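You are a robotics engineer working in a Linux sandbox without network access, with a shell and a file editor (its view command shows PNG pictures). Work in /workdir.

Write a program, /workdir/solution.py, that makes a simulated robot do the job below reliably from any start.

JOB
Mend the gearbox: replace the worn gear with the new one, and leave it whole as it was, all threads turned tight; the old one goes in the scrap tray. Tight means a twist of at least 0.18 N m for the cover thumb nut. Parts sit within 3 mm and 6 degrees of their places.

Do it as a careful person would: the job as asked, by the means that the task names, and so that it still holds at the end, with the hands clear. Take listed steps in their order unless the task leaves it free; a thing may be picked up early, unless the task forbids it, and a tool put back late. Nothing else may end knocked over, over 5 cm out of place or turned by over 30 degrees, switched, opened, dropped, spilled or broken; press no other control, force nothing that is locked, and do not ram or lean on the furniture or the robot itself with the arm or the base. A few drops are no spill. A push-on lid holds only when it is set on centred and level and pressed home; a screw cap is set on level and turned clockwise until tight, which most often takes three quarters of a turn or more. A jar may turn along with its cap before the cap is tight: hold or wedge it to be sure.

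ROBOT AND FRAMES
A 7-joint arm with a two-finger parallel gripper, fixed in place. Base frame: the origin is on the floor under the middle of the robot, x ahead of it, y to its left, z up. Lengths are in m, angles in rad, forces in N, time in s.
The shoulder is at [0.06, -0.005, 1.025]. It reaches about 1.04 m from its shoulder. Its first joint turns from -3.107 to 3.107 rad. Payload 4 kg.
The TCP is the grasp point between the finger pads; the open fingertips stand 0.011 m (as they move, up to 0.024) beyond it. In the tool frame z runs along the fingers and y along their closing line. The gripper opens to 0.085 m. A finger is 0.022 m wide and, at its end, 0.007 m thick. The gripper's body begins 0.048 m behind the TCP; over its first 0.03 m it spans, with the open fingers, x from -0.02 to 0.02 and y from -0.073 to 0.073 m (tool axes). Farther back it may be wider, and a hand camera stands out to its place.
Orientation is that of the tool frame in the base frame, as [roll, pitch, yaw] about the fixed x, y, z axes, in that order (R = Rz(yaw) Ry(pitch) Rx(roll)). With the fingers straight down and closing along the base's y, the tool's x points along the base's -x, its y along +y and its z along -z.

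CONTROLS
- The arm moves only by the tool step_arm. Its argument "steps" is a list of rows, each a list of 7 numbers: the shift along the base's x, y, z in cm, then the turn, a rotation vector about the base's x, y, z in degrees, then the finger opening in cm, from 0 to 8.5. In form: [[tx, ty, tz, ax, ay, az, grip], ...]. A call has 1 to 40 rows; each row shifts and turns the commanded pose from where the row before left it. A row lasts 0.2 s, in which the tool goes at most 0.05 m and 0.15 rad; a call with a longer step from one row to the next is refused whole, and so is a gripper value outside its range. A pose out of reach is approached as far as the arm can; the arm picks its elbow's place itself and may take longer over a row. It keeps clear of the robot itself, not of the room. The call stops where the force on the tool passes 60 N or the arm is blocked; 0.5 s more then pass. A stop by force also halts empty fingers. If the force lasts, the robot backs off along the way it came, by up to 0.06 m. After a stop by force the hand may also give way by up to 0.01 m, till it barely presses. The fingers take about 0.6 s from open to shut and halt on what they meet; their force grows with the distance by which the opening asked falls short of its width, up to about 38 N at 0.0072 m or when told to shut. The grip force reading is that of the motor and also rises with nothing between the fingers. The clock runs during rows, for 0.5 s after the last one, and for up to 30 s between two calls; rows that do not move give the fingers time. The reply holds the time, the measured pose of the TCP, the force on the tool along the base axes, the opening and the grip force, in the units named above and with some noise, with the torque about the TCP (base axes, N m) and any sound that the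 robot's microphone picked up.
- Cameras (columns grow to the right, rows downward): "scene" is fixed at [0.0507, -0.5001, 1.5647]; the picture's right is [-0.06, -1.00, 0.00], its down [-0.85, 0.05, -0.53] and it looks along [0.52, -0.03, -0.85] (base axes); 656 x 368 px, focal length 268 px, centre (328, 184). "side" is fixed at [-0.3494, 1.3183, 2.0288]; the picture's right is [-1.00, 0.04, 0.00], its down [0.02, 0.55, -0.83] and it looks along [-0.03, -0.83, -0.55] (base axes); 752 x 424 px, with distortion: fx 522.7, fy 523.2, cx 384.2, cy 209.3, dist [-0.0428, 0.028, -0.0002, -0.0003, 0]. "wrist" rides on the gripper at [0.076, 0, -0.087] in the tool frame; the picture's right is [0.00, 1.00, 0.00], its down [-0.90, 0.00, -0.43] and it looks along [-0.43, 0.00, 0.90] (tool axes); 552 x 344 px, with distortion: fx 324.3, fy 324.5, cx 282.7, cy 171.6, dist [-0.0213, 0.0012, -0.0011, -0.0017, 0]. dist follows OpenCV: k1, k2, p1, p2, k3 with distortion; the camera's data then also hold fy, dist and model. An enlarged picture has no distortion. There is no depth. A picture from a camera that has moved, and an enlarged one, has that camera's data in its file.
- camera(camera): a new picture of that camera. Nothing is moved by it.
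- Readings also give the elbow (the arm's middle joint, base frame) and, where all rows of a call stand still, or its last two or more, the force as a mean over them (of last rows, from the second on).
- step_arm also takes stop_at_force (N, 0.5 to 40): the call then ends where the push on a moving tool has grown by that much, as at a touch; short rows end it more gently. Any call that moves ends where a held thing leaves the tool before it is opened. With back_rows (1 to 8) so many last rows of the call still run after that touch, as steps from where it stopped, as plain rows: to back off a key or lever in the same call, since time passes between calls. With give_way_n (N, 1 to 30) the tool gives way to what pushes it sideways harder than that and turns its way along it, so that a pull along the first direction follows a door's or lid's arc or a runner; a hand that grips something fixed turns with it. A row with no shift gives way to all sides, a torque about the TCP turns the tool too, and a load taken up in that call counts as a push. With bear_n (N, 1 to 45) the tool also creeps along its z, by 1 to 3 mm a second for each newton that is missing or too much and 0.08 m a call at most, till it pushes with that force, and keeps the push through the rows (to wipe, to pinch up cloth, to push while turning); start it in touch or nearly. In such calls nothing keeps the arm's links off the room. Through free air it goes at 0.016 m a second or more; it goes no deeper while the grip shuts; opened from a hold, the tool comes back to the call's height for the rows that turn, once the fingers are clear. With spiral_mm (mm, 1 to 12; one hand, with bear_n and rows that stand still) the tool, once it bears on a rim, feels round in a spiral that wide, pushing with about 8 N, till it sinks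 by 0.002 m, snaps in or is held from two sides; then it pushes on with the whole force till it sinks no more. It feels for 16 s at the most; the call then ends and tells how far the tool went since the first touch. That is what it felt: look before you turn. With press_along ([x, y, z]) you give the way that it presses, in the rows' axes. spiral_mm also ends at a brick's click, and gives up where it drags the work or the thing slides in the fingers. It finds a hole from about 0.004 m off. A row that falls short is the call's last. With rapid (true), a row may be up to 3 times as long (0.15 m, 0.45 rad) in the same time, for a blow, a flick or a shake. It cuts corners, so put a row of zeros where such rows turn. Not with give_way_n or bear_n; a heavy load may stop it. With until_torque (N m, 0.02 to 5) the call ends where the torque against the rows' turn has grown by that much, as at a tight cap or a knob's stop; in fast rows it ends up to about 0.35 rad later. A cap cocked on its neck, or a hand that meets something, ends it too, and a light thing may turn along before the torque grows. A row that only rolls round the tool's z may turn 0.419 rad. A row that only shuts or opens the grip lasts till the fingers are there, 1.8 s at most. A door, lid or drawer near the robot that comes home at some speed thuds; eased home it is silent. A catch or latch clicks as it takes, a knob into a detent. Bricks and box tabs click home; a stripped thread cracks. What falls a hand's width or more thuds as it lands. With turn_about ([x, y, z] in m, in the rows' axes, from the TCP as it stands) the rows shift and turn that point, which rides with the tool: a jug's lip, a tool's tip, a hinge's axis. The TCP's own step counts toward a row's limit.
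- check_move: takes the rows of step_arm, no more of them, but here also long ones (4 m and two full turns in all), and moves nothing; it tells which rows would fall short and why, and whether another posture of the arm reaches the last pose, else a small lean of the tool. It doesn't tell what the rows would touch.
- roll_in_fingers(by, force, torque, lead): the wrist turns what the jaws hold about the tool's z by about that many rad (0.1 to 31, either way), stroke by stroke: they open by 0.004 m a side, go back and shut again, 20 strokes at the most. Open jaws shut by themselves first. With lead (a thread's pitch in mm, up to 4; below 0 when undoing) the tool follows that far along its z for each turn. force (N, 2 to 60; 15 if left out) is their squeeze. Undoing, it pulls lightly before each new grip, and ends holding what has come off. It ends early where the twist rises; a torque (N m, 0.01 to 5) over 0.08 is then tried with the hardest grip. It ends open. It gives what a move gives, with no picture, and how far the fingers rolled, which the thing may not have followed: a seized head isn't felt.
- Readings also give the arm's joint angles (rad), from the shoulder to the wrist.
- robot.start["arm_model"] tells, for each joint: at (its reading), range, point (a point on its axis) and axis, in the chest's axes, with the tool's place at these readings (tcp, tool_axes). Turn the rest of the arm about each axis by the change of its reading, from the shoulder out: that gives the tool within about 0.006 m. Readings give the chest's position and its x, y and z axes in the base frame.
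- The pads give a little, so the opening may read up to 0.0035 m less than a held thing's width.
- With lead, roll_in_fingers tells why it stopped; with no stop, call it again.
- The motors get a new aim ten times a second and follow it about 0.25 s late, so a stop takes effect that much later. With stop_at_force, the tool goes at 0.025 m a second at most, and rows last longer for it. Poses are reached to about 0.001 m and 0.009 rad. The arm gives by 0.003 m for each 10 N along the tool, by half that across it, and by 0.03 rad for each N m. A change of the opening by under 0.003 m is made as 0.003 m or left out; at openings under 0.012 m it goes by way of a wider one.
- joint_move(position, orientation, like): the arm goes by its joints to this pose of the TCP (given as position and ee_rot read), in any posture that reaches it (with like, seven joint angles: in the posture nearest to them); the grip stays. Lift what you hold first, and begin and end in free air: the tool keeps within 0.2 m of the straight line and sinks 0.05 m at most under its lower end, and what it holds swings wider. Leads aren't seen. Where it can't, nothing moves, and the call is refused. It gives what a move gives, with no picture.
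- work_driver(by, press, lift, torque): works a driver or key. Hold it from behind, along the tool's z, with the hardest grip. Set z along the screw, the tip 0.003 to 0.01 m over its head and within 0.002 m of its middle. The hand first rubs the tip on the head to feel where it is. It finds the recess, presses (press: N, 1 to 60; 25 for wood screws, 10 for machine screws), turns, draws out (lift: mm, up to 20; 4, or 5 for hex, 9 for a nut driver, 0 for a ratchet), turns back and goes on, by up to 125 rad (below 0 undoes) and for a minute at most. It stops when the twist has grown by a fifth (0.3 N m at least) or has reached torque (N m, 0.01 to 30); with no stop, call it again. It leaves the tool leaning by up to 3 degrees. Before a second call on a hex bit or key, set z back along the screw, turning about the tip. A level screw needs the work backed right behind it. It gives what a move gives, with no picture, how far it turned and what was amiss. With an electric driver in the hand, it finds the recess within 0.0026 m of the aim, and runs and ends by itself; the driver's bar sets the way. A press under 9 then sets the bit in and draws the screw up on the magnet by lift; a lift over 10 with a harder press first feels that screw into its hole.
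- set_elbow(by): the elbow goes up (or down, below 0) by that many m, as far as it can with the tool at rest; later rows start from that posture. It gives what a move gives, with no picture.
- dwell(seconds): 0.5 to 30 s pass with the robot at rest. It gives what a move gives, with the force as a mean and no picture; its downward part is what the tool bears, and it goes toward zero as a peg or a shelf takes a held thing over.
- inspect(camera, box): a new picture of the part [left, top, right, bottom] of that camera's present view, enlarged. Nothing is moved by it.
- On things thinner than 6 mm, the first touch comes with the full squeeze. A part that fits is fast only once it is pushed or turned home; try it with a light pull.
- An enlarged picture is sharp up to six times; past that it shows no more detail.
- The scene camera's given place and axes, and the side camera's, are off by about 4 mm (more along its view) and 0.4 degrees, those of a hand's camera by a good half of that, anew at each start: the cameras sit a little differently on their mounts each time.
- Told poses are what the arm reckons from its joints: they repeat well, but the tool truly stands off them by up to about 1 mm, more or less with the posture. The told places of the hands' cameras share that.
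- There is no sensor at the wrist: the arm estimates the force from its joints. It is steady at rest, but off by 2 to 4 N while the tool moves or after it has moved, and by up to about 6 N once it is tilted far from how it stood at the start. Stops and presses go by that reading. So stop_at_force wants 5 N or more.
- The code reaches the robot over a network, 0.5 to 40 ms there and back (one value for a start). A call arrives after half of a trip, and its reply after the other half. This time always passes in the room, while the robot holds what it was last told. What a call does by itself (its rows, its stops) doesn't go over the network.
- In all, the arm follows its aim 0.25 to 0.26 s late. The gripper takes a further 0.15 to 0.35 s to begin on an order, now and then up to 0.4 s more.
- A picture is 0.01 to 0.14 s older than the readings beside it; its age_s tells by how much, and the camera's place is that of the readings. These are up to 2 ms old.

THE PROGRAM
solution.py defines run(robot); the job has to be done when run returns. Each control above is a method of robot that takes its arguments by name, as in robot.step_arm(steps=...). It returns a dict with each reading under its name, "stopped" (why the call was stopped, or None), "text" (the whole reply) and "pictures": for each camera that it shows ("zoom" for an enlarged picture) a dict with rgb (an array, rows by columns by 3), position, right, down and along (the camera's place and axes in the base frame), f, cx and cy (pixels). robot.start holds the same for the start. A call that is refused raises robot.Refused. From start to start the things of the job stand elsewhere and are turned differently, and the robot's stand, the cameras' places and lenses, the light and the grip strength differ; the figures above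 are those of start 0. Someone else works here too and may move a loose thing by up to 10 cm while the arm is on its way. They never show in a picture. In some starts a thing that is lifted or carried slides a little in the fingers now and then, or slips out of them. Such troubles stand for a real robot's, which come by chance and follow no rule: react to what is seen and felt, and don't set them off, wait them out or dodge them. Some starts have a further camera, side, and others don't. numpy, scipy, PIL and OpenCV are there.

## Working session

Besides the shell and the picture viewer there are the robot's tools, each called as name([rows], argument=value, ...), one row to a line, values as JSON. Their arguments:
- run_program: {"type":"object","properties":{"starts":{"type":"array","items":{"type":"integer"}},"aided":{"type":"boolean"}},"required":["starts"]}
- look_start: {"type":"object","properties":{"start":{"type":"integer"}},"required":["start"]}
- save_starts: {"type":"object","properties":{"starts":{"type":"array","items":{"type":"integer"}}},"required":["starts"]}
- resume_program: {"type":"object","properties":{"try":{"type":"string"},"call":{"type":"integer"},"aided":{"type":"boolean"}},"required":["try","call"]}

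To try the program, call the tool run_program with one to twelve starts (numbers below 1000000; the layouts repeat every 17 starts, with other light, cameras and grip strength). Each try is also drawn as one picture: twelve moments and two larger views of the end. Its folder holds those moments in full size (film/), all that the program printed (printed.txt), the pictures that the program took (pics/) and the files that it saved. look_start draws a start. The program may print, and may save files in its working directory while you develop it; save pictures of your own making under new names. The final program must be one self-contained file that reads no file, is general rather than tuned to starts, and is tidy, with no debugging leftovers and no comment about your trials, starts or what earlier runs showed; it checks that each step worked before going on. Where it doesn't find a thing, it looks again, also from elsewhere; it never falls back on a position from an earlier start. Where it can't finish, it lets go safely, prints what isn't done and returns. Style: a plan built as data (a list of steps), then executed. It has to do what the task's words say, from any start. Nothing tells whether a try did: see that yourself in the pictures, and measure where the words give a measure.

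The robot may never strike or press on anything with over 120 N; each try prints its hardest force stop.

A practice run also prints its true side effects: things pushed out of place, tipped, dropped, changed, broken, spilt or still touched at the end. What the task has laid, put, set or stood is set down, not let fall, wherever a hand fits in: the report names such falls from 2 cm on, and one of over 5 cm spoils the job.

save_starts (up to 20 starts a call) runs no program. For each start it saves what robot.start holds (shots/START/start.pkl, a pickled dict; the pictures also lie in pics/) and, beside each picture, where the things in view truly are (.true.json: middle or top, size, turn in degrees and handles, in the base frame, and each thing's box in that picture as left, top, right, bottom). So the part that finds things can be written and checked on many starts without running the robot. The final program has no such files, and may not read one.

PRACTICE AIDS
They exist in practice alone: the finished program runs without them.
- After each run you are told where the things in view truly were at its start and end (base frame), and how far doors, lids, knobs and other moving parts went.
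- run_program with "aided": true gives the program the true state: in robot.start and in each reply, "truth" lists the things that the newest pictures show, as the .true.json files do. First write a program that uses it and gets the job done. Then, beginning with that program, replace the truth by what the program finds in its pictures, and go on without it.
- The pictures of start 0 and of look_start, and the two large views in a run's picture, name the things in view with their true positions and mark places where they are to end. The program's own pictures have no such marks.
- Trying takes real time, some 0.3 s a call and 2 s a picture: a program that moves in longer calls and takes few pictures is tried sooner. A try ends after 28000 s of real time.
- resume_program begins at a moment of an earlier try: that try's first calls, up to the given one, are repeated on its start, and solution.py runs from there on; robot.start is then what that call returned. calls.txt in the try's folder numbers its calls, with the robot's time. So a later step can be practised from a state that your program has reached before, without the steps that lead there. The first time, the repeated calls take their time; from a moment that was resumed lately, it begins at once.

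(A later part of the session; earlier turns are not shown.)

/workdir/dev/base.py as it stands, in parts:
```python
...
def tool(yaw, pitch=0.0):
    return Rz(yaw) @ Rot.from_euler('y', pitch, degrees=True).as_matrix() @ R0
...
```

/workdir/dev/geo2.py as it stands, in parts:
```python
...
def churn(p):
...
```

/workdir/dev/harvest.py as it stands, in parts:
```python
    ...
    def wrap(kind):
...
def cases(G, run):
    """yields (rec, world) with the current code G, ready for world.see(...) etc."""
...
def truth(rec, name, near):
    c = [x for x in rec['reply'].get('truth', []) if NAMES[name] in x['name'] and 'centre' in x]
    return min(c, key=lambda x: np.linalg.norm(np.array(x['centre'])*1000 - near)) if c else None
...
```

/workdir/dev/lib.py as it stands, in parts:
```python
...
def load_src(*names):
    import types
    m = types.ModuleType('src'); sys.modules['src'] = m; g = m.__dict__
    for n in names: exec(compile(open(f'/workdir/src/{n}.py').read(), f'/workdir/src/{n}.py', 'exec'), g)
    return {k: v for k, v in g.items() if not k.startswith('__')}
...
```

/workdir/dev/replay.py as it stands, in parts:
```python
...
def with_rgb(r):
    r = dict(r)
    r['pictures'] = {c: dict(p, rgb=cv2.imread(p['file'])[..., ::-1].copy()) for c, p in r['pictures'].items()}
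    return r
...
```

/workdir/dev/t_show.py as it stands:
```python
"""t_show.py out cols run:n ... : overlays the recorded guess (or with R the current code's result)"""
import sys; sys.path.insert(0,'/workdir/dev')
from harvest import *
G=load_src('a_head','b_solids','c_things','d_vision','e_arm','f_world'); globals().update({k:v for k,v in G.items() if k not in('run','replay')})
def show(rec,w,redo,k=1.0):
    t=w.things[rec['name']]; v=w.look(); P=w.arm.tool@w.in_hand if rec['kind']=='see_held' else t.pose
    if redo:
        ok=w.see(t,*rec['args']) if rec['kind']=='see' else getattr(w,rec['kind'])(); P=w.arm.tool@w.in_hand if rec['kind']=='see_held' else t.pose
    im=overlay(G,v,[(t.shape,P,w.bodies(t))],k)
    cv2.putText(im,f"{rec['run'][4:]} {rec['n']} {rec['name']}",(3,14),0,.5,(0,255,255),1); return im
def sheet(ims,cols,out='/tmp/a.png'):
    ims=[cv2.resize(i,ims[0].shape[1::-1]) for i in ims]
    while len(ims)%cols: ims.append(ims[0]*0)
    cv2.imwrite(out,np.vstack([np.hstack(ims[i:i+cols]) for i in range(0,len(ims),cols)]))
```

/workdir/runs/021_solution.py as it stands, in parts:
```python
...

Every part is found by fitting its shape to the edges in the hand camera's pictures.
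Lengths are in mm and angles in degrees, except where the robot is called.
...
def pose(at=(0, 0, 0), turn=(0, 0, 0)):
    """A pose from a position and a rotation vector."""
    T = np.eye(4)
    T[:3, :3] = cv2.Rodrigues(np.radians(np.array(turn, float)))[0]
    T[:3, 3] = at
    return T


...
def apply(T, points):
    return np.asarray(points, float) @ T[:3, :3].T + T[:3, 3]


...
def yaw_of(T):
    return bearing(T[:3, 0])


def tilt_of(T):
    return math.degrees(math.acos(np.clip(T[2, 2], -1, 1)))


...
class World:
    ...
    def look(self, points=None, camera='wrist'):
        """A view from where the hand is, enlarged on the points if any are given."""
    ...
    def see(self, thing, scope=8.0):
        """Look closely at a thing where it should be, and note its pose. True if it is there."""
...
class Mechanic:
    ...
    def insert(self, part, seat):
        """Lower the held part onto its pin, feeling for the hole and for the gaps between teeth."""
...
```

```bash
cd /workdir; cat src/h_job.py
```

```text
# ---------------------------------------------------------------- doing the job

LOOK = 45                                   # how far over a grip the hand stands to look at a part
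TRIES = 9


class Mechanic:
    """The steps of the job. Each looks before it moves, and again to see that it has worked."""

    def __init__(self, robot):
        self.arm = Arm(robot)
        self.world = World(robot, self.arm)
        self.last_seen = {}

    # -- getting about

    def travel(self, target):
        """Go over everything to a pose; over the churn, stay above its tallest part."""
        arm, world = self.arm, self.world
        points = np.vstack([grid(*box.T) for box in hand_boxes(round(arm.opening))])
        if world.held:
            points = np.vstack([points, apply(world.in_hand, world.held.corners)])
        hang = max(-(points @ tool[2, :3]).min() for tool in (arm.aim, target, arm.facing(target[:3, 3])))
        cruise = max(apply(thing.pose, thing.corners)[:, 2].max() for thing in world.standing()) + 14 + hang
        for tool in arm.aim, target:
            arm.to(shift(z=max(cruise - tool[2, 3], 0)) @ tool).wait(1)
        if not world.over_churn(target[:3, 3]):
            arm.to(shift(z=min(40, arm.aim[2, 3] - target[2, 3])) @ target, 130).to(target, 50)
        arm.arrive()

    def overlook(self, point, height=None):
        """Look straight down on a point of the table from high above."""
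        height = max(point[2] + 300, height or 0)
        self.arm.rise(max(height - self.arm.aim[2, 3], 0))
        self.arm.to(self.arm.facing(np.r_[point[:2], height], lean=20)).arrive()
        return self.world.look()

    def around_churn(self):
        """Points from over which the whole table shows."""
        churn = self.world.churn.pose[:3, 3]
        outward = heading(bearing(churn - self.arm.shoulder))
        across = np.cross(UP, outward)
        return [churn + side * across - back * outward for side, back in ((0, 30), (200, 60), (-200, 60), (0, 170))]

    # -- finding things

    def locate_churn(self):
        arm, world = self.arm, self.world
        start = arm.aim[:3, 3]

        def hints():
            if world.bare is not None:
                yield world.churn.pose[:3, 3]
            for turn in 0, 40, -40, 80, -80:
                if turn:
                    point = arm.shoulder + 500 * heading(bearing(start - arm.shoulder) + turn)
                    yield world.find_lid(self.overlook(np.r_[point[:2], start[2] - 300]))
                for camera in 'scene', 'side':
                    if camera in world.lenses:
                        yield world.find_lid(world.look(camera=camera))

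        if not any(foot is not None and world.find_churn(self.overlook(foot, start[2])) for foot in hints()):
            raise Trouble('the churn is not to be seen')

    def follow_churn(self):
        if not self.world.fit_churn([self.world.look()]):
            self.locate_churn()
            raise Trouble('the churn has moved')

    def find(self, thing):
        """Search for a thing where it was last seen, then all over the table."""
        world = self.world
        points = self.around_churn()
        if thing in self.last_seen:
            points.insert(0, np.r_[self.last_seen[thing][:2], world.table])
        for point in points + [point + 70 * heading(45) for point in points]:
            view = self.overlook(point)
            if world.over_churn(point + 200 * UP) and not world.fit_churn([view]):
                self.locate_churn()
            elif world.search(view, thing):
                return
        raise Trouble(f'the {thing.name} is not to be found')

    def lose(self, thing):
        if thing.pose is not None:
            self.last_seen[thing] = apply(thing.pose, thing.middle)
        thing.pose = None

    def survey(self):
        """Find the churn, how the hand camera truly sits, the trays, the new gear and the bare table."""
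        arm, world = self.arm, self.world
        self.locate_churn()
        views = []
        for twist in 0, -90, 90:
            arm.to(arm.facing(apply(world.churn.pose, 248 * UP), twist))
            arm.grip = 40
            arm.arrive()
            views.append(world.look())
        world.calibrate(views, world.look(apply(arm.tool, corners_of(pad_faces(arm.opening)))))
        world.find_crank(views)
        arm.grip, views = 85, []
        wanted = [world.things[name] for name in ('scrap tray', 'spares tray', 'new gear')]
        for point in self.around_churn()[:3]:
            views.append(self.overlook(point))
            world.map_table(views)
            for thing in wanted:
                if thing.pose is None and len(views) > 1:
                    world.search(views[-1], thing)
        for thing in wanted[::2]:
            if thing.pose is None:
                self.find(thing)
        world.square_up(wanted[2], wanted[1])
        Planner(world, world.things['cover']).keep_room()

    # -- taking a part

    def grasp(self, part, goal):
        arm, world = self.arm, self.world
        for _ in range(3):
            if part.pose is None:
                self.find(part)
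            grip, expected = Planner(world, part).grip_for(goal), part.pose
            arm.grip = grip.opening
            self.travel(shift(z=LOOK) @ expected @ grip.tool)
            if world.on_churn(part):
                self.follow_churn()
            if not world.see(part) and not world.search(world.look(), part):
                self.lose(part)
            elif is_near(expected @ grip.tool, part.pose @ grip.tool):
                break
        else:
            raise Trouble('it does not stay where it is seen')
        target = part.pose @ grip.tool
        arm.to(shift(z=LOOK - 5) @ target, 25).to(target, 25).go(stop_at_force=8)
        if arm.tool[2, 3] > target[2, 3] + 2.5:
            raise Trouble('the fingers met something')
        arm.jaws(0).go()
        if abs(arm.opening - grip.width) > 4:
            raise Trouble('the fingers missed it')
        world.held, world.in_hand = part, pose((inv(arm.tool) @ target)[:3, 3] * (1, 0, 1)) @ inv(grip.tool)

    def lift(self, height, most=12):
        if self.arm.rise(height, 25).go(stop_at_force=most):
            raise Trouble('it does not come free')
        self.check_grip()

    def check_grip(self):
        if self.arm.opening < min(hold.width for hold in self.world.held.holds) - 5:
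            raise Trouble('it has slipped out of the fingers')

    def take(self, part, goal):
        self.grasp(part, goal)
        if not self.world.on_pin(part):
            return self.lift(10)
        if part.thread is not None:
            self.unscrew(part)
        self.lift(part.tip + 4, 40 if part.name == 'cap' else 12)

    # -- nuts

    def turn_nut(self, nut, angle):
        """Turn the held nut along its thread, counter-clockwise if positive."""
        rise = PITCH * angle / 360
        self.arm.circle(nut.pose[:3, 3], angle, rise).go()
        self.check_grip()
        nut.pose, nut.thread = shift(z=rise) @ nut.pose, nut.thread - angle

    def regrip(self, nut, twist):
        """Let go of the nut, swing the hand round to a twist and take it again."""
        arm, hold = self.arm, nut.holds[0]
        point = apply(nut.pose, hold.centre) + (fingertip(hold.width) - 6) * UP
        arm.jaws(hold.width + 7).to(arm.facing(point + 8 * UP, arm.twist)).circle(point, twist - arm.twist)
        arm.rise(-8, 25).wait(1).jaws(0)
        self.world.in_hand = inv(arm.aim) @ nut.pose

    def unscrew(self, nut):
        nut.thread = max(nut.thread, 300)
        self.turn_nut(nut, TWIST - self.arm.twist)
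        while nut.thread > -130:
            self.regrip(nut, -TWIST)
            self.turn_nut(nut, min(2 * TWIST, nut.thread + 135))
        nut.thread = 0

    def screw_on(self, nut):
        """Turn the nut down until it stops and the fingers, at their hardest, ride up on its flats."""
        arm = self.arm
        nut.thread = 0
        self.turn_nut(nut, -TWIST - arm.twist)
        while nut.thread < THREAD + 500:
            self.regrip(nut, TWIST)
            self.turn_nut(nut, -np.clip(THREAD - 150 - nut.thread, 0, 2 * TWIST))
            narrowest = arm.opening
            while arm.twist > 14 - TWIST:
                self.turn_nut(nut, -15)
                narrowest = min(narrowest, arm.opening)
                if arm.opening > narrowest + 0.7:
                    nut.thread = THREAD
                    return
        raise Trouble('it does not get tight')

    # -- putting a part down

    def carry(self, part, goal):
        """Bring the held part over the next place on its way to the goal; gives that pose and its kind."""
        world = self.world
        for _ in range(4):
            place, kind = Planner(world, part).place_for(goal)
            expected = place @ inv(world.in_hand)
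            self.travel(shift(z=part.tip + 12 if kind == 'seat' else 28) @ expected)
            self.check_grip()
            carrier = world.things['scrap tray'] if kind == 'scrap tray' else world.churn
            before = carrier.pose
            if kind == 'seat':
                self.follow_churn()
            elif kind == 'scrap tray' and not world.see(carrier, 12):
                self.lose(carrier)
                self.find(carrier)
            if not world.see_held():
                raise Trouble('it is not to be seen in the fingers')
            place = carrier.pose @ inv(before) @ place
            if is_near(expected, place @ inv(world.in_hand), 1 if kind == 'seat' and part.thread is not None else 8):
                return place, kind
        raise Trouble('it does not hold still in the fingers')

    def insert(self, part, seat):
        """Lower the held part onto its pin, feeling for the hole and for the gaps between teeth."""
        arm, world = self.arm, self.world
        target = seat @ inv(world.in_hand)
        arm.to(shift(z=max(arm.aim[2, 3] - target[2, 3] - 5, part.tip + 5)) @ target, 25).go(stop_at_force=10)
        height = arm.lower(target, part.mouth + 3)
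        for turn in 7.5, -15, 22.5, -30, 0:
            if height < part.bite + 2.2:
                return
            if not turn or part.thread is not None:
                break
            if 0 < part.period < 360 and height < 11:
                arm.rise(2, 25).circle(seat[:3, 3], turn).go()
                height = arm.lower(shift(z=target[2, 3] - arm.aim[2, 3]) @ arm.aim, height + 2)
            elif abs(turn) < 20:
                arm.wait(2).go(bear_n=8, spiral_mm=3, press_along=[0, 0, -1])
                height = arm.tool[2, 3] - target[2, 3]
        raise Trouble('it does not go down on its pin')

    def turn_home(self, part):
        """Turn the held part on its pin until it points as it did at first."""
        arm, home = self.arm, self.world.home(part)
        off = wrap(yaw_of(arm.tool @ self.world.in_hand) - yaw_of(home), max(part.period, 90))
        if abs(off) > 1.5:
            arm.rise(0.5).circle(home[:3, 3], -off).go()

    def press_cap(self):
        arm = self.arm
        for force in 26, 34, 45:
            arm.wait(8).go(bear_n=force)
            snapped = 'snap' in arm.heard
            arm.rise(GIVE * force, 25).go()
            if snapped:
                return
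        raise Trouble('it does not snap on')

    def release(self, part, place):
        """Let go of the part, and look whether it stays in its place."""
        arm, world = self.arm, self.world
        world.held, part.pose = None, place
        arm.jaws(arm.opening + 8).rise(10, 50).rise(LOOK - 10, 100).arrive()
        if world.on_churn(part):
            self.follow_churn()
        if not world.see(part):
            raise Trouble('it is not where it was put')

    def put(self, part, goal):
        """Put the held part down at the goal, or on the way there. Gives the kind of the place."""
        arm, world = self.arm, self.world
        place, kind = self.carry(part, goal)
        if kind != 'seat':
            height = arm.lower(place @ inv(world.in_hand), 5)
            if height > 6:
                world.avoid(place[:3, 3], part.radius + 30)
                raise Trouble('something lies in its way')
            self.release(part, place)
            return kind if kind != 'table' or tilt_of(part.pose) < 10 else 'on its side'
        self.insert(part, place)
        if part.thread is not None:
            part.pose = shift(z=part.bite) @ place
            self.screw_on(part)
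        elif part.name == 'cap':
            self.press_cap()
        elif part.period and part.name != 'cover':
            self.turn_home(part)
        self.release(part, upright(world.home(part)[:3, 3], yaw_of(arm.tool @ world.in_hand)))
        if not world.seated(part):
            raise Trouble('it does not sit in its place')
        if part.name in ('cover', 'collar'):
            world.see_pinion()
        return kind

    def back_off(self, part):
        """After trouble: lift the part clear if it is still held and comes freely, or else let go of it."""
        arm, world = self.arm, self.world
        if world.held:
            with suppress(Trouble):
                self.check_grip()
                return self.lift(part.tip + 8)
            world.held, part.pose = None, arm.tool @ world.in_hand
        self.lose(part)
        arm.jaws(max(arm.opening + 8, arm.grip)).rise(LOOK, 50).go()

    def bring(self, name, goal):
        """Bring a part to its goal ('table', 'scrap tray' or 'seat'), from wherever it is or gets to."""
        part, setbacks = self.world.things[name], 0
        for _ in range(TRIES):
            try:
                if not self.world.held:
                    setbacks = 0
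                    self.take(part, goal)
                if self.put(part, goal if setbacks < 2 else 'table') == goal:
                    return
            except Trouble as trouble:
                print(f'{part.name}: {trouble}')
                setbacks += 1
                self.back_off(part)
        raise Trouble(f'the {part.name} did not get there in {TRIES} tries')

    # -- the end

    def true_up(self):
        """Turn the crank back to where it pointed, should it have swung aside."""
        world, crank = self.world, self.world.crank
        for _ in range(3):
            if not world.see(crank):
                raise Trouble('the crank is not to be seen')
            if abs(yaw_of(inv(world.home(crank)) @ crank.pose)) < 2.5:
                return
            self.grasp(crank, 'seat')
            self.turn_home(crank)
            self.release(crank, world.home(crank) @ SAGS[0])
        raise Trouble('the crank does not point as it did')

    def check(self):
        """Look whether all that shows of the gearbox is in its place and the worn gear is in the scrap tray."""
        arm, world = self.arm, self.world
        arm.grip = 85
        self.travel(arm.facing(apply(world.churn.pose, 260 * UP)))
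        self.follow_churn()
        parts = [world.things[name] for name in ('cover', 'left nut', 'front nut', 'crank', 'cap')]
        amiss = [part.name for part in parts if not (world.see(part) and world.seated(part))]
        if amiss:
            raise Trouble(f'not in place: {", ".join(amiss)}')

    def retire(self):
        """Set down or let go of whatever is held, and take the hand away."""
        arm, world = self.arm, self.world
        if world.held:
            with suppress(Trouble):
                self.put(world.held, 'table')
        with suppress(Trouble):
            if world.held:
                arm.lower(shift(z=world.table - arm.aim[2, 3]) @ arm.aim, 5)
            arm.jaws(arm.opening + 8).rise(max(world.table + 330 - arm.aim[2, 3], 0), 100).go()


def is_near(a, b, angle=8.0):
    return norm(a[:3, 3] - b[:3, 3]) < 8 and norm(lean_of(a) - lean_of(b)) < angle and norm(turn_of(inv(a) @ b)) < 15


# ---------------------------------------------------------------- the plan

PLAN = [
    ('look the work over', Mechanic.survey),
    ('pull off the cap', Mechanic.bring, 'cap', 'table'),
    ('lift off the crank', Mechanic.bring, 'crank', 'table'),
    ('lift off the collar', Mechanic.bring, 'collar', 'table'),
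    ('unscrew the front thumb nut', Mechanic.bring, 'front nut', 'table'),
    ('unscrew the left thumb nut', Mechanic.bring, 'left nut', 'table'),
    ('lift off the cover', Mechanic.bring, 'cover', 'table'),
    ('take out the pinion', Mechanic.bring, 'pinion', 'table'),
    ('take out the green gear', Mechanic.bring, 'green gear', 'table'),
    ('lay the worn gear in the scrap tray', Mechanic.bring, 'worn gear', 'scrap tray'),
    ('fit the new gear', Mechanic.bring, 'new gear', 'seat'),
    ('fit the green gear', Mechanic.bring, 'green gear', 'seat'),
    ('fit the pinion', Mechanic.bring, 'pinion', 'seat'),
    ('fit the cover', Mechanic.bring, 'cover', 'seat'),
    ('screw the left thumb nut tight', Mechanic.bring, 'left nut', 'seat'),
    ('screw the front thumb nut tight', Mechanic.bring, 'front nut', 'seat'),
    ('fit the collar', Mechanic.bring, 'collar', 'seat'),
    ('fit the crank', Mechanic.bring, 'crank', 'seat'),
    ('press on the cap', Mechanic.bring, 'cap', 'seat'),
    ('true up the crank', Mechanic.true_up),
    ('check the gearbox', Mechanic.check),
]


def run(robot):
    mechanic = Mechanic(robot)
    for number, (words, action, *arguments) in enumerate(PLAN):
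        try:
            action(mechanic, *arguments)
        except Trouble as trouble:
            print(f'Stopped: {trouble}. Not done: {"; ".join(step[0] for step in PLAN[number:])}.')
            break
        print(f'Done: {words}')
    mechanic.retire()
```

```bash
cd /workdir; cat runs/021_start6/printed.txt | head -50; grep -v "   step" runs/021_start6/trace.txt | cut -c1-190 | sed -n 1,140p
```

```text
Done: look the work over
cap: it is not to be seen in the fingers
Done: pull off the cap
Done: lift off the crank
Done: lift off the collar
Done: unscrew the front thumb nut
left thumb nut: stopped in row 5: the held thing left the tool; the commanded pose is now the measured one
Done: unscrew the left thumb nut
Done: lift off the cover
Done: take out the pinion
Done: take out the green gear
Done: lay the worn gear in the scrap tray
Done: fit the new gear
Done: fit the green gear
Done: fit the pinion
Done: fit the cover
Done: screw the left thumb nut tight
Done: screw the front thumb nut tight
Done: fit the collar
Done: fit the crank
Done: press on the cap
Done: true up the crank
Done: check the gearbox
   0    0.0 locate_churn
   3    4.7   fit_churn True [0.71, 0.71, 0.47, 0.45, 0.43, 0.46, 0.5, 0.76] [ 425.  -441.8  755.6] yaw -134.52 | est-true [-0.1  1.2  7.7] dyaw 0.5 true tilt 0 (0.0s)
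  10   16.9   calibrate [-0.6 -0.2  4.7] [ 1.4 -1.1  0.2]/10 [ 424.8 -441.3  749.3] | est-true [-0.4  0.7  1.4] dyaw 0.1 true tilt 0 (0.9s)
  10   16.9   find_crank 0.97  [ 28.3  34.2 165.7] yaw -0.3 tilt 2.3 (1.8s)
  15   25.2   identify scrap tray False [0.64, 0.39, 0.39, 0.74, 0.76] like 0.32 [-301.4  -62.7    1. ] yaw 176.1 tilt 0.3 | est-true [-599.3   15.4    6.3] dyaw -13.8 true tilt None (0.2s)
  15   25.2   search scrap tray False [] (1.0s)
  16   25.2   identify spares tray True [0.64, 0.67, 0.35, 0.67, 0.75] like 0.76 [-303.2  -64.5   -0.1] yaw 178.4 tilt 0.0  (0.2s)
  16   25.2   search spares tray True [] (0.9s)
  17   25.2   identify new gear True [0.17, 0.47, 0.24, 0.79, 0.82, 0.24, 0.56, 0.53] like 0.98 [-303.5  -73.9    4. ] yaw 140.0 tilt 0.0 | est-true [-1.2  0.   1.3] dyaw 0.6 true tilt 0 (0.
  17   25.2   search new gear True [] (1.6s)
  20   32.2   identify scrap tray True [0.62, 0.43, 0.36, 0.65, 0.62] like 0.96 [294.6 -76.5   1. ] yaw -170.0 tilt 4.7 | est-true [-3.5  0.9  2.3] dyaw 0.0 true tilt 0 (0.2s)
  20   32.2   search scrap tray True [] (1.1s)
  20   32.2 bring cap table
  20   32.2 grasp cap table
  20   32.2   grip_for table [ 0.   0.  26.9] lean [ 0. -0.  0.] width 21 (0.2s)
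  22   37.6   fit_churn True [0.75] [ 425.6 -440.9  749.2] yaw -134.70 | est-true [-1.2  1.1  1.3] dyaw 0.3 true tilt 0 (0.2s)
  23   37.6   see cap True [0.78] [ 29.2  34.  176.4] yaw -0.0 tilt 0.3 | est-true [-0.5 -0.1  0.9] dyaw 0.3 true tilt 2 (0.2s)
  25   41.9 lift 28 40
  26   44.3   place_for table table [169.6 -22.1   0. ] yaw -30.0 tilt 0.0 (0.1s)
  28   48.6   see_held False [0.38, 0.41, 0.44] cap in hand [-0.5  0.  27.3] lean [ 0. -0.  0.] | est-true [-0.4  0.5  2. ] dyaw 0.5 true tilt 1 (0.4s)
  28   48.6 back_off cap
  28   48.6 lift 32
  29   50.8   place_for table table [169.6 -22.1   0. ] yaw -30.0 tilt 0.0 (0.1s)
  31   55.3   see_held True [0.38, 0.48, 0.52] cap in hand [ 1.3  0.5 27.3] lean [-5.8 10.1  0. ] | est-true [-0.2 -0.1  1.2] dyaw -0.0 true tilt 1 (0.4s)
  31   55.3   place_for table table [169.6 -22.1   0. ] yaw -30.0 tilt 0.0 (0.2s)
  33   60.3   see_held True [0.49, 0.72] cap in hand [-0.8  0.7 28.4] lean [-0.5  0.9  0. ] | est-true [-0.6 -0.9  0.4] dyaw -0.3 true tilt 10 (0.2s)
  33   60.3   place_for table table [169.6 -22.1   0. ] yaw -30.0 tilt 0.0 (0.1s)
  35   65.0   see_held True [0.26, 0.76] cap in hand [-0.3  1.1 31.3] lean [-1.2  2.2  0. ] | est-true [-0.4 -0.4 -0.7] dyaw 0.1 true tilt 2 (0.2s)
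  37   68.6   lower 5 height -1.7 (0.0s)
  37   68.6 release cap
  39   70.1   see cap True [0.84] [170.3 -20.4  -0.1] yaw -30.0 tilt 0.1 | est-true [-0.4  1.4  1.4] dyaw 0.3 true tilt 0 (0.1s)
  39   70.1 bring crank table
  39   70.1 grasp crank table
  39   70.1   grip_for table [ 0.   0.  25.3] lean [ 0. -0.  0.] width 22 (0.2s)
  41   73.3   fit_churn True [0.77] [ 424.9 -440.9  749.2] yaw -134.90 | est-true [-0.7  0.6  1.3] dyaw 0.1 true tilt 0 (0.2s)
  42   73.3   see crank True [0.74, 0.78] [ 28.6  33.6 165.6] yaw 2.0 tilt 7.9 | est-true [-1.5 -0.7 -0.2] dyaw 0.1 true tilt 7 (0.2s)
  44   77.6 lift 22 12
  45   79.1   place_for table table [209.   36.2   0. ] yaw -30.0 tilt 0.0 (0.2s)
  47   83.6   see_held True [0.59, 0.63] crank in hand [ 0.6  0.3 26.4] lean [ 0.   2.6 -0. ] | est-true [-1.7  1.3 -2.3] dyaw 0.7 true tilt 1 (0.2s)
  49   87.4   lower 5 height -1.1 (0.0s)
  49   87.4 release crank
  51   89.3   see crank True [0.75] [212.1  33.1  -0.3] yaw -29.5 tilt 0.3 | est-true [-1.3 -0.6  1.4] dyaw 0.6 true tilt 1 (0.2s)
  51   89.3 bring collar table
  51   89.3 grasp collar table
  51   89.3   grip_for table [ 0.   0.  25.3] lean [ 0. -0.  0.] width 30 (0.2s)
  53   94.6   fit_churn True [0.72] [ 424.8 -441.3  749.2] yaw -134.83 | est-true [-0.4  0.7  1.3] dyaw 0.2 true tilt 0 (0.2s)
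  54   94.6   see collar True [0.83] [ 29.3  34.  152.9] yaw 0.0 tilt 0.1 | est-true [-0.9 -0.6  1. ] dyaw 0.2 true tilt 0 (0.1s)
  56   99.2 lift 34 12
  57  101.1   place_for table table [-180.5  -52.5   -0. ] yaw 30.0 tilt 0.0 (0.2s)
  59  105.6   see_held True [0.75, 0.74] collar in hand [ 0.8 -0.3 25.6] lean [-0.1  0.1  0. ] | est-true [-0.5  0.8  1.2] dyaw 0.3 true tilt 0 (0.2s)
  61  109.3   lower 5 height -0.2 (0.0s)
  61  109.3 release collar
  63  111.2   see collar True [0.75] [-181.7  -52.4   -0.1] yaw 30.0 tilt 0.1 | est-true [-0.8  0.1  1.1] dyaw 0.2 true tilt 0 (0.2s)
  63  111.2 bring front nut table
  63  111.2 grasp front thumb nut table
  63  111.2   grip_for table [ 0.   0.  30.1] lean [ 0. -0.  0.] width 26 (0.2s)
  65  114.5   fit_churn True [0.75] [ 425.  -440.7  749.2] yaw -134.75 | est-true [-0.9  0.5  1.3] dyaw 0.3 true tilt 0 (0.2s)
  66  114.5   see front thumb nut True [0.55, 0.64] [ 34.2 -52.4 156.1] yaw 0.0 tilt 0.1 | est-true [-0.4  2.   4.2] dyaw 0.3 true tilt 0 (0.2s)
  68  118.5 unscrew front thumb nut
  76  193.2 lift 9 12
  77  194.1   place_for table table [169.3 -85.6   0. ] yaw 120.0 tilt 0.0 (0.2s)
  79  198.4   see_held True [0.21, 0.52, 0.54] front thumb nut in hand [-0.1 -0.  33.8] lean [-0.8 -0.7  0. ] | est-true [-0.2 -0.5  1.2] dyaw 0.3 true tilt 0 (0.4s)
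  81  202.0   lower 5 height -0.2 (0.0s)
  81  202.0 release front thumb nut
  83  203.7   see front thumb nut True [0.54] [169.1 -85.6   0.3] yaw 120.0 tilt 0.1 | est-true [-0.4 -0.2  1.4] dyaw 0.3 true tilt 0 (0.2s)
  83  203.7 bring left nut table
  83  203.7 grasp left thumb nut table
  83  203.7   grip_for table [ 0.   0.  30.1] lean [ 0. -0.  0.] width 26 (0.3s)
  85  209.9   fit_churn True [0.73] [ 425.1 -440.9  749.2] yaw -134.75 | est-true [-0.8  0.7  1.3] dyaw 0.3 true tilt 0 (0.2s)
  86  209.9   see left thumb nut True [0.54, 0.57] [-62.3 -12.3 153.3] yaw 0.0 tilt 0.1 | est-true [-0.9 -0.6  1.5] dyaw 0.3 true tilt 0 (0.2s)
  88  213.9 unscrew left thumb nut
  96  287.5 lift 9 12
  97  288.4   place_for table table [-138.4 -116.1   -0. ] yaw -90.0 tilt 0.0 (0.2s)
  99  292.4   see_held True [0.54, 0.48, 0.58] left thumb nut in hand [ 1.5  0.1 30.2] lean [-0.1  0.1  0. ] | est-true [-1.2 -0.1  2. ] dyaw 0.5 true tilt 1 (0.4s)
 100  294.5 back_off left thumb nut
 101  296.2 grasp left thumb nut table
 101  296.2 find left thumb nut
 104  301.3   identify left thumb nut True [0.78, 0.5, 0.31, 0.33, 0.62, 0.61, 0.45, 0.44] like 0.93 [-138.6 -116.5    1. ] yaw 134.7 tilt 0.0 | est-true [-1.7  1.   2.2] dyaw -0.0 true tilt
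 104  301.3   search left thumb nut True [] (1.2s)
 104  301.3   grip_for table [ 0.   0.  30.1] lean [ 0. -0.  0.] width 26 (0.3s)
 106  308.8   see left thumb nut True [0.58] [-139.  -117.     1.4] yaw 134.7 tilt 0.1 | est-true [-2.1  0.5  2.5] dyaw -0.0 true tilt 0 (0.2s)
 108  312.7 lift 10
 109  313.6   place_for table table [-138.4 -116.1   -0. ] yaw 150.0 tilt 0.0 (0.2s)
 111  318.4   see_held True [0.55, 0.55, 0.56] left thumb nut in hand [-0.  -0.  30.1] lean [ 0. -0.  0.] | est-true [-1.5 -0.3  2.9] dyaw 0.4 true tilt 1 (0.4s)
 113  322.2   lower 5 height 1.5 (0.0s)
 113  322.2 release left thumb nut
 115  323.7   see left thumb nut True [0.52] [-137.  -116.     0.3] yaw 150.0 tilt 0.1 | est-true [-1.5  0.   1.4] dyaw 0.3 true tilt 0 (0.2s)
 115  323.7 bring cover table
 115  323.7 grasp cover table
 115  323.7   grip_for table [ -5.  -13.1  32.5] lean [ 0. -0.  0.] width 14 (0.3s)
 117  327.0   fit_churn True [0.76] [ 424.6 -440.8  749.2] yaw -134.76 | est-true [-0.6  0.3  1.3] dyaw 0.2 true tilt 0 (0.2s)
 118  327.0   see cover True [0.74] [  0.    0.2 147.8] yaw 0.0 tilt 0.1 | est-true [-0.5  0.6  1.5] dyaw 0.3 true tilt 0 (0.2s)
 120  331.1 lift 40 12
 121  333.2   place_for table table [-180.4   80.    -0. ] yaw -30.0 tilt 0.0 (0.3s)
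 123  337.8   see_held True [0.54, 0.7] cover in hand [-5.4 12.9 37.3] lean [ 0.4 -1.9  0. ] | est-true [-0.7  0.7  0.1] dyaw -0.2 true tilt 2 (0.2s)
 125  341.1   lower 5 height -1.4 (0.0s)
 125  341.1 release cover
 127  343.3   see cover True [0.81] [-180.5   79.4   -0.2] yaw -29.5 tilt 0.2 | est-true [-0.6 -0.2  1.5] dyaw -0.3 true tilt 0 (0.2s)
 127  343.3 bring pinion table
 127  343.3 grasp pinion table
 127  343.3   grip_for table [ 0.  0. 59.] lean [ 0. -0.  0.] width 16 (0.4s)
 129  347.6   fit_churn True [0.8] [ 424.6 -440.6  749.1] yaw -134.89 | est-true [-0.7  0.1  1.2] dyaw 0.1 true tilt 0 (0.2s)
 130  347.6   see pinion True [0.81] [ 30.2  35.  113.9] yaw 3.8 tilt 0.3 | est-true [-0.2 -0.3  0.7] dyaw -0.1 true tilt 0 (0.2s)
 132  351.6 lift 29 12
 133  353.4   place_for table table [ 105.8 -127.5    0. ] yaw -90.0 tilt 0.0 (0.3s)
 135  359.3   see_held True [0.37, 0.44, 0.58] pinion in hand [-0.7  0.5 61.5] lean [-0.8 -0.   0. ] | est-true [-2.2  0.5 -1.5] dyaw -0.9 true tilt 1 (0.4s)
 137  363.0   lower 5 height -2.3 (0.0s)
 137  363.0 release pinion
 139  364.7   see pinion True [0.75] [ 106.2 -127.5   -0.1] yaw -88.5 tilt 0.3 | est-true [-1.   0.7  0.6] dyaw 0.6 true tilt 0 (0.2s)
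 139  364.7 bring green gear table
 139  364.7 grasp green gear table
 139  364.7   grip_for table [ 0.   0.  43.5] lean [ 0. -0.  0.] width 18 (0.5s)
 141  373.0   fit_churn True [0.76] [ 424.5 -440.8  749.1] yaw -135.29 | est-true [-0.5  0.2  1.2] dyaw -0.3 true tilt 0 (0.1s)
 142  373.0   see green gear True [0.81] [ 50.1   0.9 113.5] yaw -1.3 tilt 0.2 | est-true [-0.5  0.2  1.1] dyaw -1.5 true tilt 0 (0.2s)
 144  377.2 lift 29 12
 145  378.9   place_for table table [ -73.6 -138.3   -0. ] yaw 0.0 tilt 0.0 (0.2s)
 147  383.2   see_held True [0.75, 0.76] green gear in hand [ 0.3  0.1 43.8] lean [-0.1  0.1  0. ] | est-true [-1.2  0.6  0.6] dyaw -1.4 true tilt 0 (0.2s)
 149  386.9   lower 5 height -1.0 (0.0s)
 149  386.9 release green gear
 151  388.6   see green gear True [0.82] [ -73.2 -138.    -0.5] yaw 0.9 tilt 0.1 | est-true [-0.1  0.6  1.1] dyaw -1.4 true tilt 0 (0.2s)
 151  388.6 bring worn gear scrap tray
 151  388.6 grasp worn gear scrap tray
 151  388.6   grip_for scrap tray [ 0.   0.  34.9] lean [ 0. -0.  0.] width 20 (0.1s)
 153  392.0   fit_churn True [0.74] [ 424.4 -441.1  749.1] yaw -134.78 | est-true [-0.2  0.4  1.2] dyaw 0.2 true tilt 0 (0.2s)
 154  392.0   see worn gear True [0.75] [  0.   -0.  113.8] yaw 0.1 tilt 0.1 | est-true [-0.2  0.3  0.9] dyaw 0.3 true tilt 0 (0.2s)
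 156  396.2 lift 29 12
 157  397.9   place_for scrap tray scrap tray [294.2 -77.3   5.2] yaw -30.2 tilt 0.0 (0.0s)
 159  402.3   see scrap tray 12 True [0.64] [297.9 -78.5   1.2] yaw -171.5 tilt 4.5 | est-true [ 0.2 -0.5  2.2] dyaw -1.3 true tilt 0 (0.2s)
 160  402.3   see_held True [0.76, 0.42] worn gear in hand [-0.3 -0.7 35. ] lean [ 0. -0.  0.] | est-true [ 0.  -0.1  0.5] dyaw 0.4 true tilt 0 (0.3s)
 162  406.4   lower 5 height -1.7 (0.0s)
 162  406.4 release worn gear
 164  408.1   see worn gear True [0.67] [297.3 -77.2   4.3] yaw -31.8 tilt 0.2 | est-true [-0.3 -0.   1.4] dyaw 0.4 true tilt 0 (0.2s)
 164  408.1 bring new gear seat
 164  408.1 grasp new gear seat
 164  408.1   grip_for seat [ 0.   0.  34.9] lean [ 0. -0.  0.] width 20 (0.1s)
 166  415.0   see new gear True [0.76] [-303.6  -72.9    3.9] yaw -1.6 tilt 0.2 | est-true [-0.9 -0.2  1. ] dyaw 0.6 true tilt 0 (0.2s)
 168  419.0 lift 10
 169  419.9   place_for seat seat [ -0.   0. 114.] yaw 0.0 tilt 0.0 (0.0s)
 171  423.2   fit_churn True [0.76] [ 424.3 -440.7  749.1] yaw -134.71 | est-true [-0.4  0.   1.2] dyaw 0.3 true tilt 0 (0.1s)
 172  423.2   see_held True [0.79, 0.79] new gear in hand [ 0.4 -0.6 35.4] lean [-0.1 -0.2  0. ] | est-true [-0.3 -0.4  0.9] dyaw 0.1 true tilt 0 (0.2s)
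```

```bash
cd /workdir; cat dev/lib.py dev/build.sh dev/mont.py; ls runs/021_start6/pics | wc -l; du -sh runs; df -h /workdir | tail -1
```

```text
import sys, json, glob, os, pickle, time
sys.path.insert(0, '/workdir/dev')
from mont import mont
def load_src(*names):
    import types
    m = types.ModuleType('src'); sys.modules['src'] = m; g = m.__dict__
    for n in names: exec(compile(open(f'/workdir/src/{n}.py').read(), f'/workdir/src/{n}.py', 'exec'), g)
    return {k: v for k, v in g.items() if not k.startswith('__')}
import numpy as np, cv2
np.set_printoptions(suppress=True, precision=2, linewidth=160)
def pic(path):
    d = json.load(open(path + '.json')); d['rgb'] = cv2.imread(path + '.png')[..., ::-1].copy(); return d
def told_cam(d):
    T = np.eye(4); T[:3, :3] = np.array([d['right'], d['down'], d['along']]).T
    u, _, vt = np.linalg.svd(T[:3, :3]); T[:3, :3] = u @ vt
    T[:3, 3] = np.array(d['position'])*1000; return T
def told_tool(d):
    T = np.eye(4); T[:3, :3] = d['rot']; T[:3, 3] = np.array(d['tcp'])*1000; return T
MOUNT = np.eye(4); MOUNT[:3,:3] = np.array([[0,1,0],[-0.9027,0,-0.4303],[-0.4303,0,0.9027]]).T; MOUNT[:3,3] = (75.7,0,-87)
def overlay(G, view, items, k=2, crop=None):
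    rgb = np.clip(np.exp(view.tone) - 25, 0, 255).astype(np.uint8)
    im = cv2.resize(rgb[..., ::-1], None, fx=k, fy=k, interpolation=cv2.INTER_CUBIC)
    for shape, place, others in items:
        pts, _ = G['edges'](view, shape, place, others, 3.0)
        for u in (view.project(G['apply'](place, pts)) + 0.5)*k - 0.5:
            cv2.circle(im, (int(round(u[0]*4)), int(round(u[1]*4))), 3, (255, 0, 255), -1, cv2.LINE_AA, 2)
    return im
#!/bin/bash
# build.sh [extra files...] : concatenates src and extras into solution.py
cd /workdir; cat src/*.py "$@" > solution.py; python -m py_compile solution.py && wc -l solution.py; rm -rf __pycache__
import sys,cv2,numpy as np,os
def mont(files,out,cols=2,scale=1.0,label=True):
    ims=[]
    for f in files:
        i=cv2.imread(f) if isinstance(f,str) else f
        if scale!=1: i=cv2.resize(i,None,fx=scale,fy=scale,interpolation=cv2.INTER_CUBIC if scale>1 else cv2.INTER_AREA)
        if label and isinstance(f,str): cv2.putText(i,'/'.join(f.split('/')[-3:]).replace('/pics','').replace('runs/','')[:-4],(3,12),0,0.4,(0,255,255),1)
        ims.append(i)
    h=max(i.shape[0] for i in ims); w=max(i.shape[1] for i in ims)
    rows=(len(ims)+cols-1)//cols
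    M=np.zeros((rows*h,cols*w,3),np.uint8)
    for k,i in enumerate(ims):
        M[k//cols*h:k//cols*h+i.shape[0],k%cols*w:k%cols*w+i.shape[1]]=i
    cv2.imwrite(out,M)
if __name__=='__main__':
    mont(sys.argv[4:],sys.argv[1],int(sys.argv[2]),float(sys.argv[3]))
228
724M	runs
/dev/vda        252G  2.3G   79G   3% /
```

```bash
cd /workdir; export OMP_NUM_THREADS=1 OPENBLAS_NUM_THREADS=1; cat > /tmp/v1.py <<'E'
import sys; sys.path.insert(0,'/workdir/dev')
from t_show import *
ims=[]
for run in ['021_start6','021_start0','021_start16']:
    k=0
    for rec,w in cases(G,run):
        if 'nut' in rec['name'] and k<4:
            v=w.look(); im=np.clip(255*(np.asarray(with_rgb(rec['reply'])['pictures']['zoom']['rgb'])/255.)**0.6,0,255).astype(np.uint8)[...,::-1].copy()
            cv2.putText(im,f"{run} {rec['n']} {rec['kind']} {im.shape}",(3,14),0,.5,(0,255,255),1)
            ims.append(im); k+=1
sheet(ims,3)
E
python /tmp/v1.py
```

```text
(no output)
```

View /tmp/a.png

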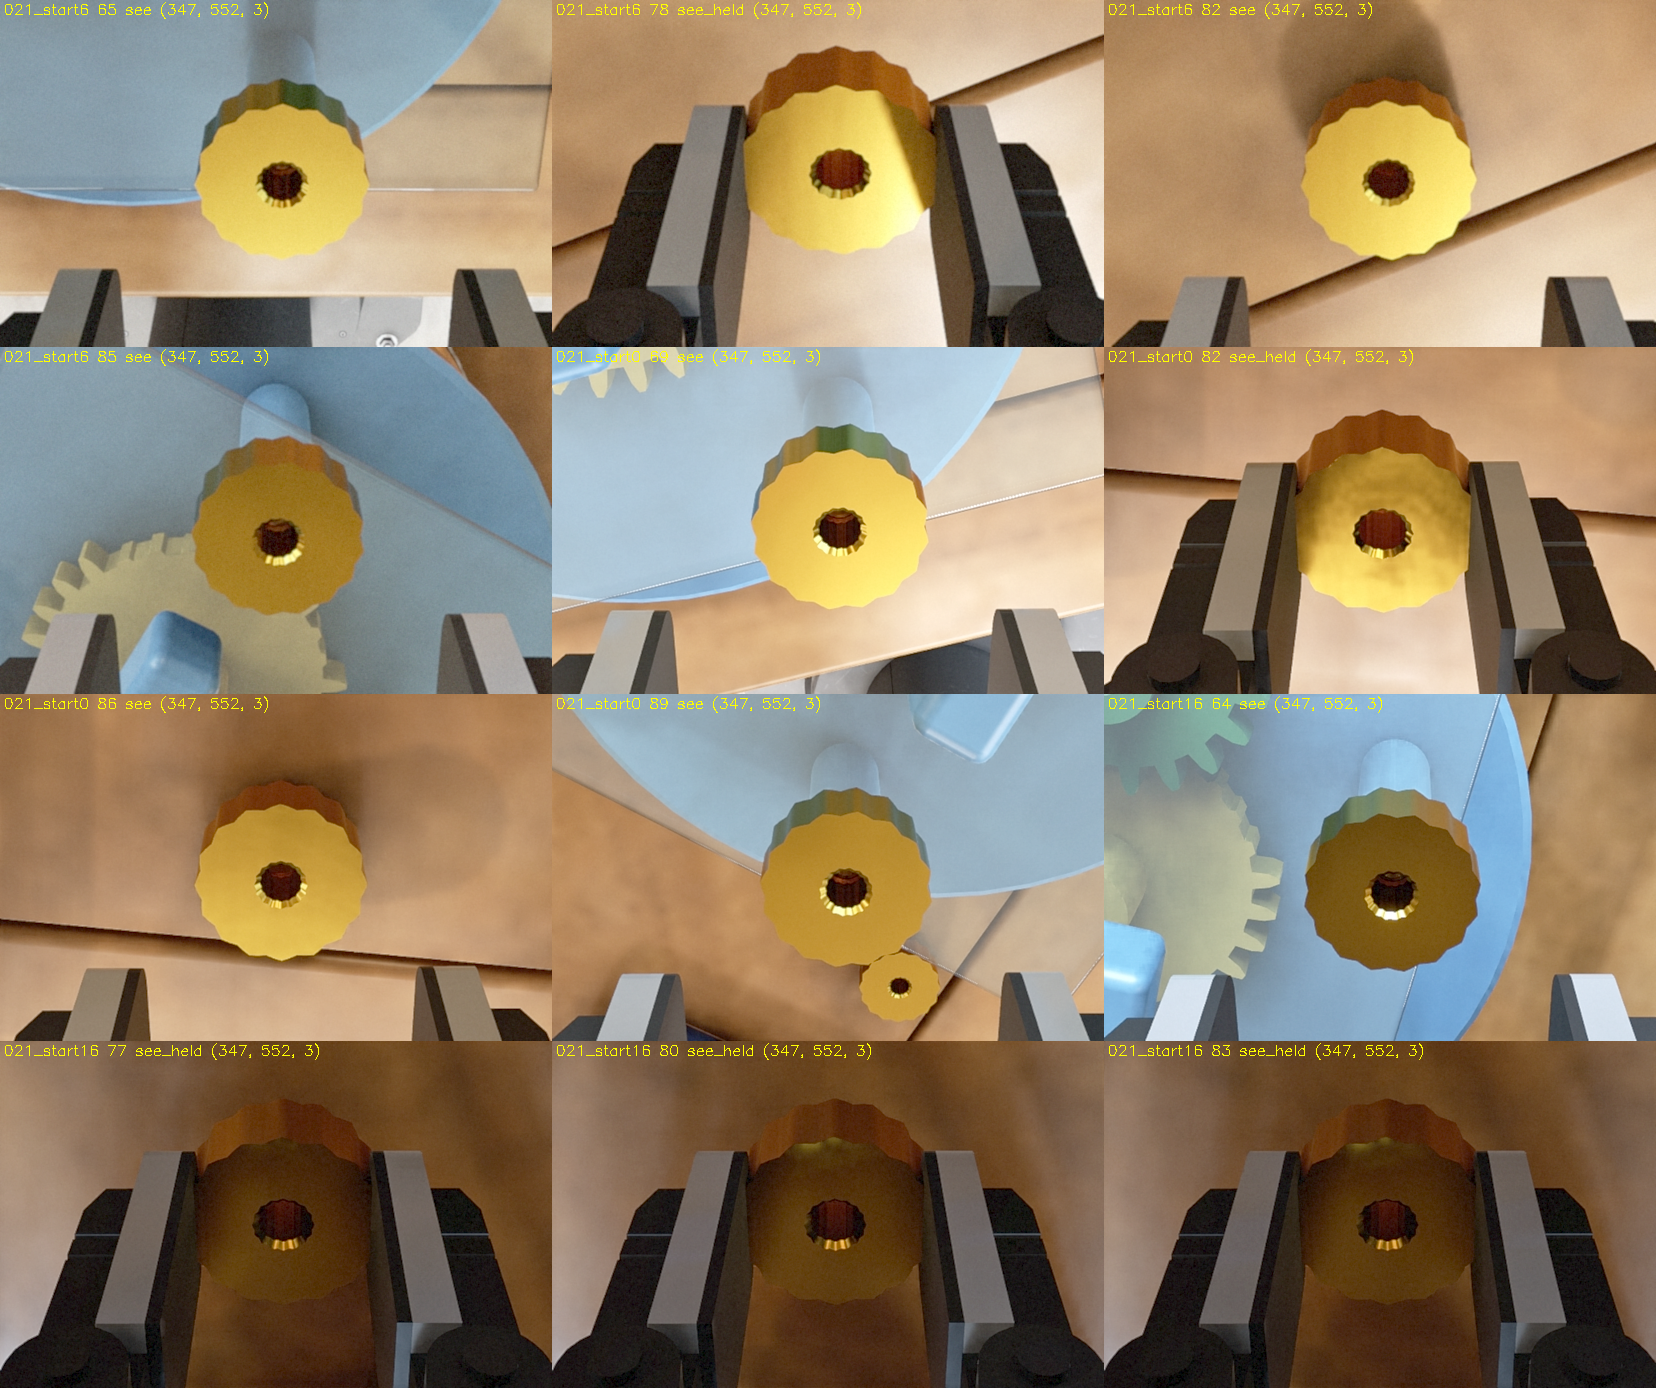

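```bash
cd /workdir; cat > dev/t_see2.py <<'E'
"""t_see2.py GLOB [filters]: summary of see / see_held with the current code against the truth; lists outliers"""
import sys; sys.path.insert(0,'/workdir/dev')
from harvest import *
G=load_src('a_head','b_solids','c_things','d_vision','e_arm','f_world'); globals().update({k:v for k,v in G.items() if k not in('run','replay')})
G=G['fit'].__globals__
runs=[os.path.basename(r) for g in sys.argv[1].split(',') for r in sorted(glob.glob('runs/'+g))]; want=sys.argv[2:]
M=[]; f0=G['fit']
def f1(*a,**k):
    r=f0(*a,**k); M.append(round(r[1],2)); return r
G['fit']=f1
rows={}; bad=[]
for run in runs:
    if not os.path.exists(f'runs/{run}/cases.pkl'): continue
    last=None; seen={}
    for rec,w in cases(G,run):
        key=(rec['name'].split()[-1],rec['kind'])
        if want and not all(any(y in rec['name']+' '+rec['kind']+'.' for y in x.split('|')) for x in want): continue
        seen[rec['name'],rec['kind']]=seen.get((rec['name'],rec['kind']),0)+1
        if seen[rec['name'],rec['kind']]>5: continue
        t=w.things[rec['name']]; M.clear(); t0=time.time()
        ok=w.see(t,*rec['args']) if rec['kind']=='see' else getattr(w,rec['kind'])()
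        P=w.arm.tool@w.in_hand if rec['kind']=='see_held' else t.pose
        tr=truth(rec,rec['name'],apply(P,t.middle))
        if not tr: continue
        e=(apply(P,t.middle)-np.array(tr['centre'])*1000)@w.churn.pose[:3,:3]
        dt=tilt_of(P)-(tr.get('tilt') or 0); dy=wrap(yaw_of(P)-tr['yaw'],t.period or 1)
        rows.setdefault(key,[]).append([max(M),*e,dt,dy,time.time()-t0,0])
        bad.append((key,len(rows[key])-1,f"{run} {rec['n']:3d} {rec['name']} {rec['kind']} {ok} {M[-6:]} err {e} dyaw {dy:.1f} tilt {tilt_of(P):.1f}/{tr.get('tilt')}",ok))
for key in sorted(rows):
    a=np.array(rows[key]); print(f'{key[0]:7s}{key[1]:11s} n {len(a):3d} match min {a[:,0].min():.2f} med {np.median(a[:,0]):.2f} err med {np.median(a[:,1:4],0)} sd {a[:,1:4].std(0)} tilt sd {a[:,4].std():.1f} t {a[:,6].mean():.1f}')
k=0
for key,i,s,ok in bad:
    a=np.array(rows[key]); d=a[i,1:4]-np.median(a[:,1:4],0)
    if ok is False or a[i,0]<0.5 or abs(d).max()>2 or abs(a[i,4])>2.5 or abs(a[i,5])>2.5:
        k+=1
        if k<=int(os.environ.get('N',25)): print('  ',s)
print(k,'outliers')
E
export OMP_NUM_THREADS=1 OPENBLAS_NUM_THREADS=1; time N=0 python dev/t_see2.py '021_start*'
```

```text
cap    see         n  27 match min 0.78 med 0.86 err med [-0.25 -0.11  0.43] sd [0.93 1.06 0.65] tilt sd 0.6 t 0.2
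cap    see_held    n  29 match min 0.30 med 0.44 err med [-0.44  0.07  0.37] sd [1.   0.61 0.74] tilt sd 2.1 t 0.4
collar see         n  19 match min 0.75 med 0.83 err med [-0.84 -0.25  0.96] sd [1.02 0.93 0.67] tilt sd 0.1 t 0.2
collar see_held    n  16 match min 0.41 med 0.70 err med [-0.51 -0.27 -0.24] sd [0.75 0.81 0.92] tilt sd 4.3 t 0.3
cover  see         n  22 match min 0.69 med 0.81 err med [-0.56  0.1   0.69] sd [0.78 0.74 0.77] tilt sd 0.1 t 0.2
cover  see_held    n  10 match min 0.61 med 0.74 err med [-0.69 -0.13  0.08] sd [0.76 0.67 1.11] tilt sd 0.2 t 0.2
crank  see         n  23 match min 0.74 med 0.82 err med [-0.95 -0.68 -0.16] sd [1.25 1.01 0.8 ] tilt sd 0.9 t 0.3
crank  see_held    n  14 match min 0.41 med 0.68 err med [-0.61 -0.22 -0.9 ] sd [1.28 0.68 1.37] tilt sd 1.9 t 0.4
gear   see         n  35 match min 0.67 med 0.82 err med [-0.52 -0.01  0.34] sd [0.97 0.45 0.53] tilt sd 0.1 t 0.2
gear   see_held    n  30 match min 0.35 med 0.47 err med [ 0.27 -0.11  0.03] sd [0.91 0.68 0.48] tilt sd 0.4 t 0.4
nut    see         n  48 match min 0.44 med 0.56 err med [-0.71 -0.02  1.11] sd [1.05 0.9  1.64] tilt sd 0.1 t 0.2
nut    see_held    n  29 match min 0.49 med 0.56 err med [-0.33 -0.08  1.6 ] sd [0.63 0.57 1.45] tilt sd 0.7 t 0.4
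pinion see         n  20 match min 0.75 med 0.84 err med [-0.24 -0.18 -0.09] sd [0.91 0.58 0.5 ] tilt sd 0.1 t 0.2
pinion see_held    n  10 match min 0.52 med 0.70 err med [-0.25 -0.16 -0.12] sd [0.89 0.48 0.94] tilt sd 1.2 t 0.3
pinion see_pinion  n   6 match min 0.71 med 0.73 err med [-0.56 -0.15 -0.24] sd [0.63 0.44 0.55] tilt sd 0.2 t 0.3
tray   see         n   5 match min 0.60 med 0.64 err med [1.52 0.3  0.97] sd [4.59 0.74 0.8 ] tilt sd 1.7 t 0.2
90 outliers
real	1m46.416s
user	1m41.857s
sys	0m5.054s
```

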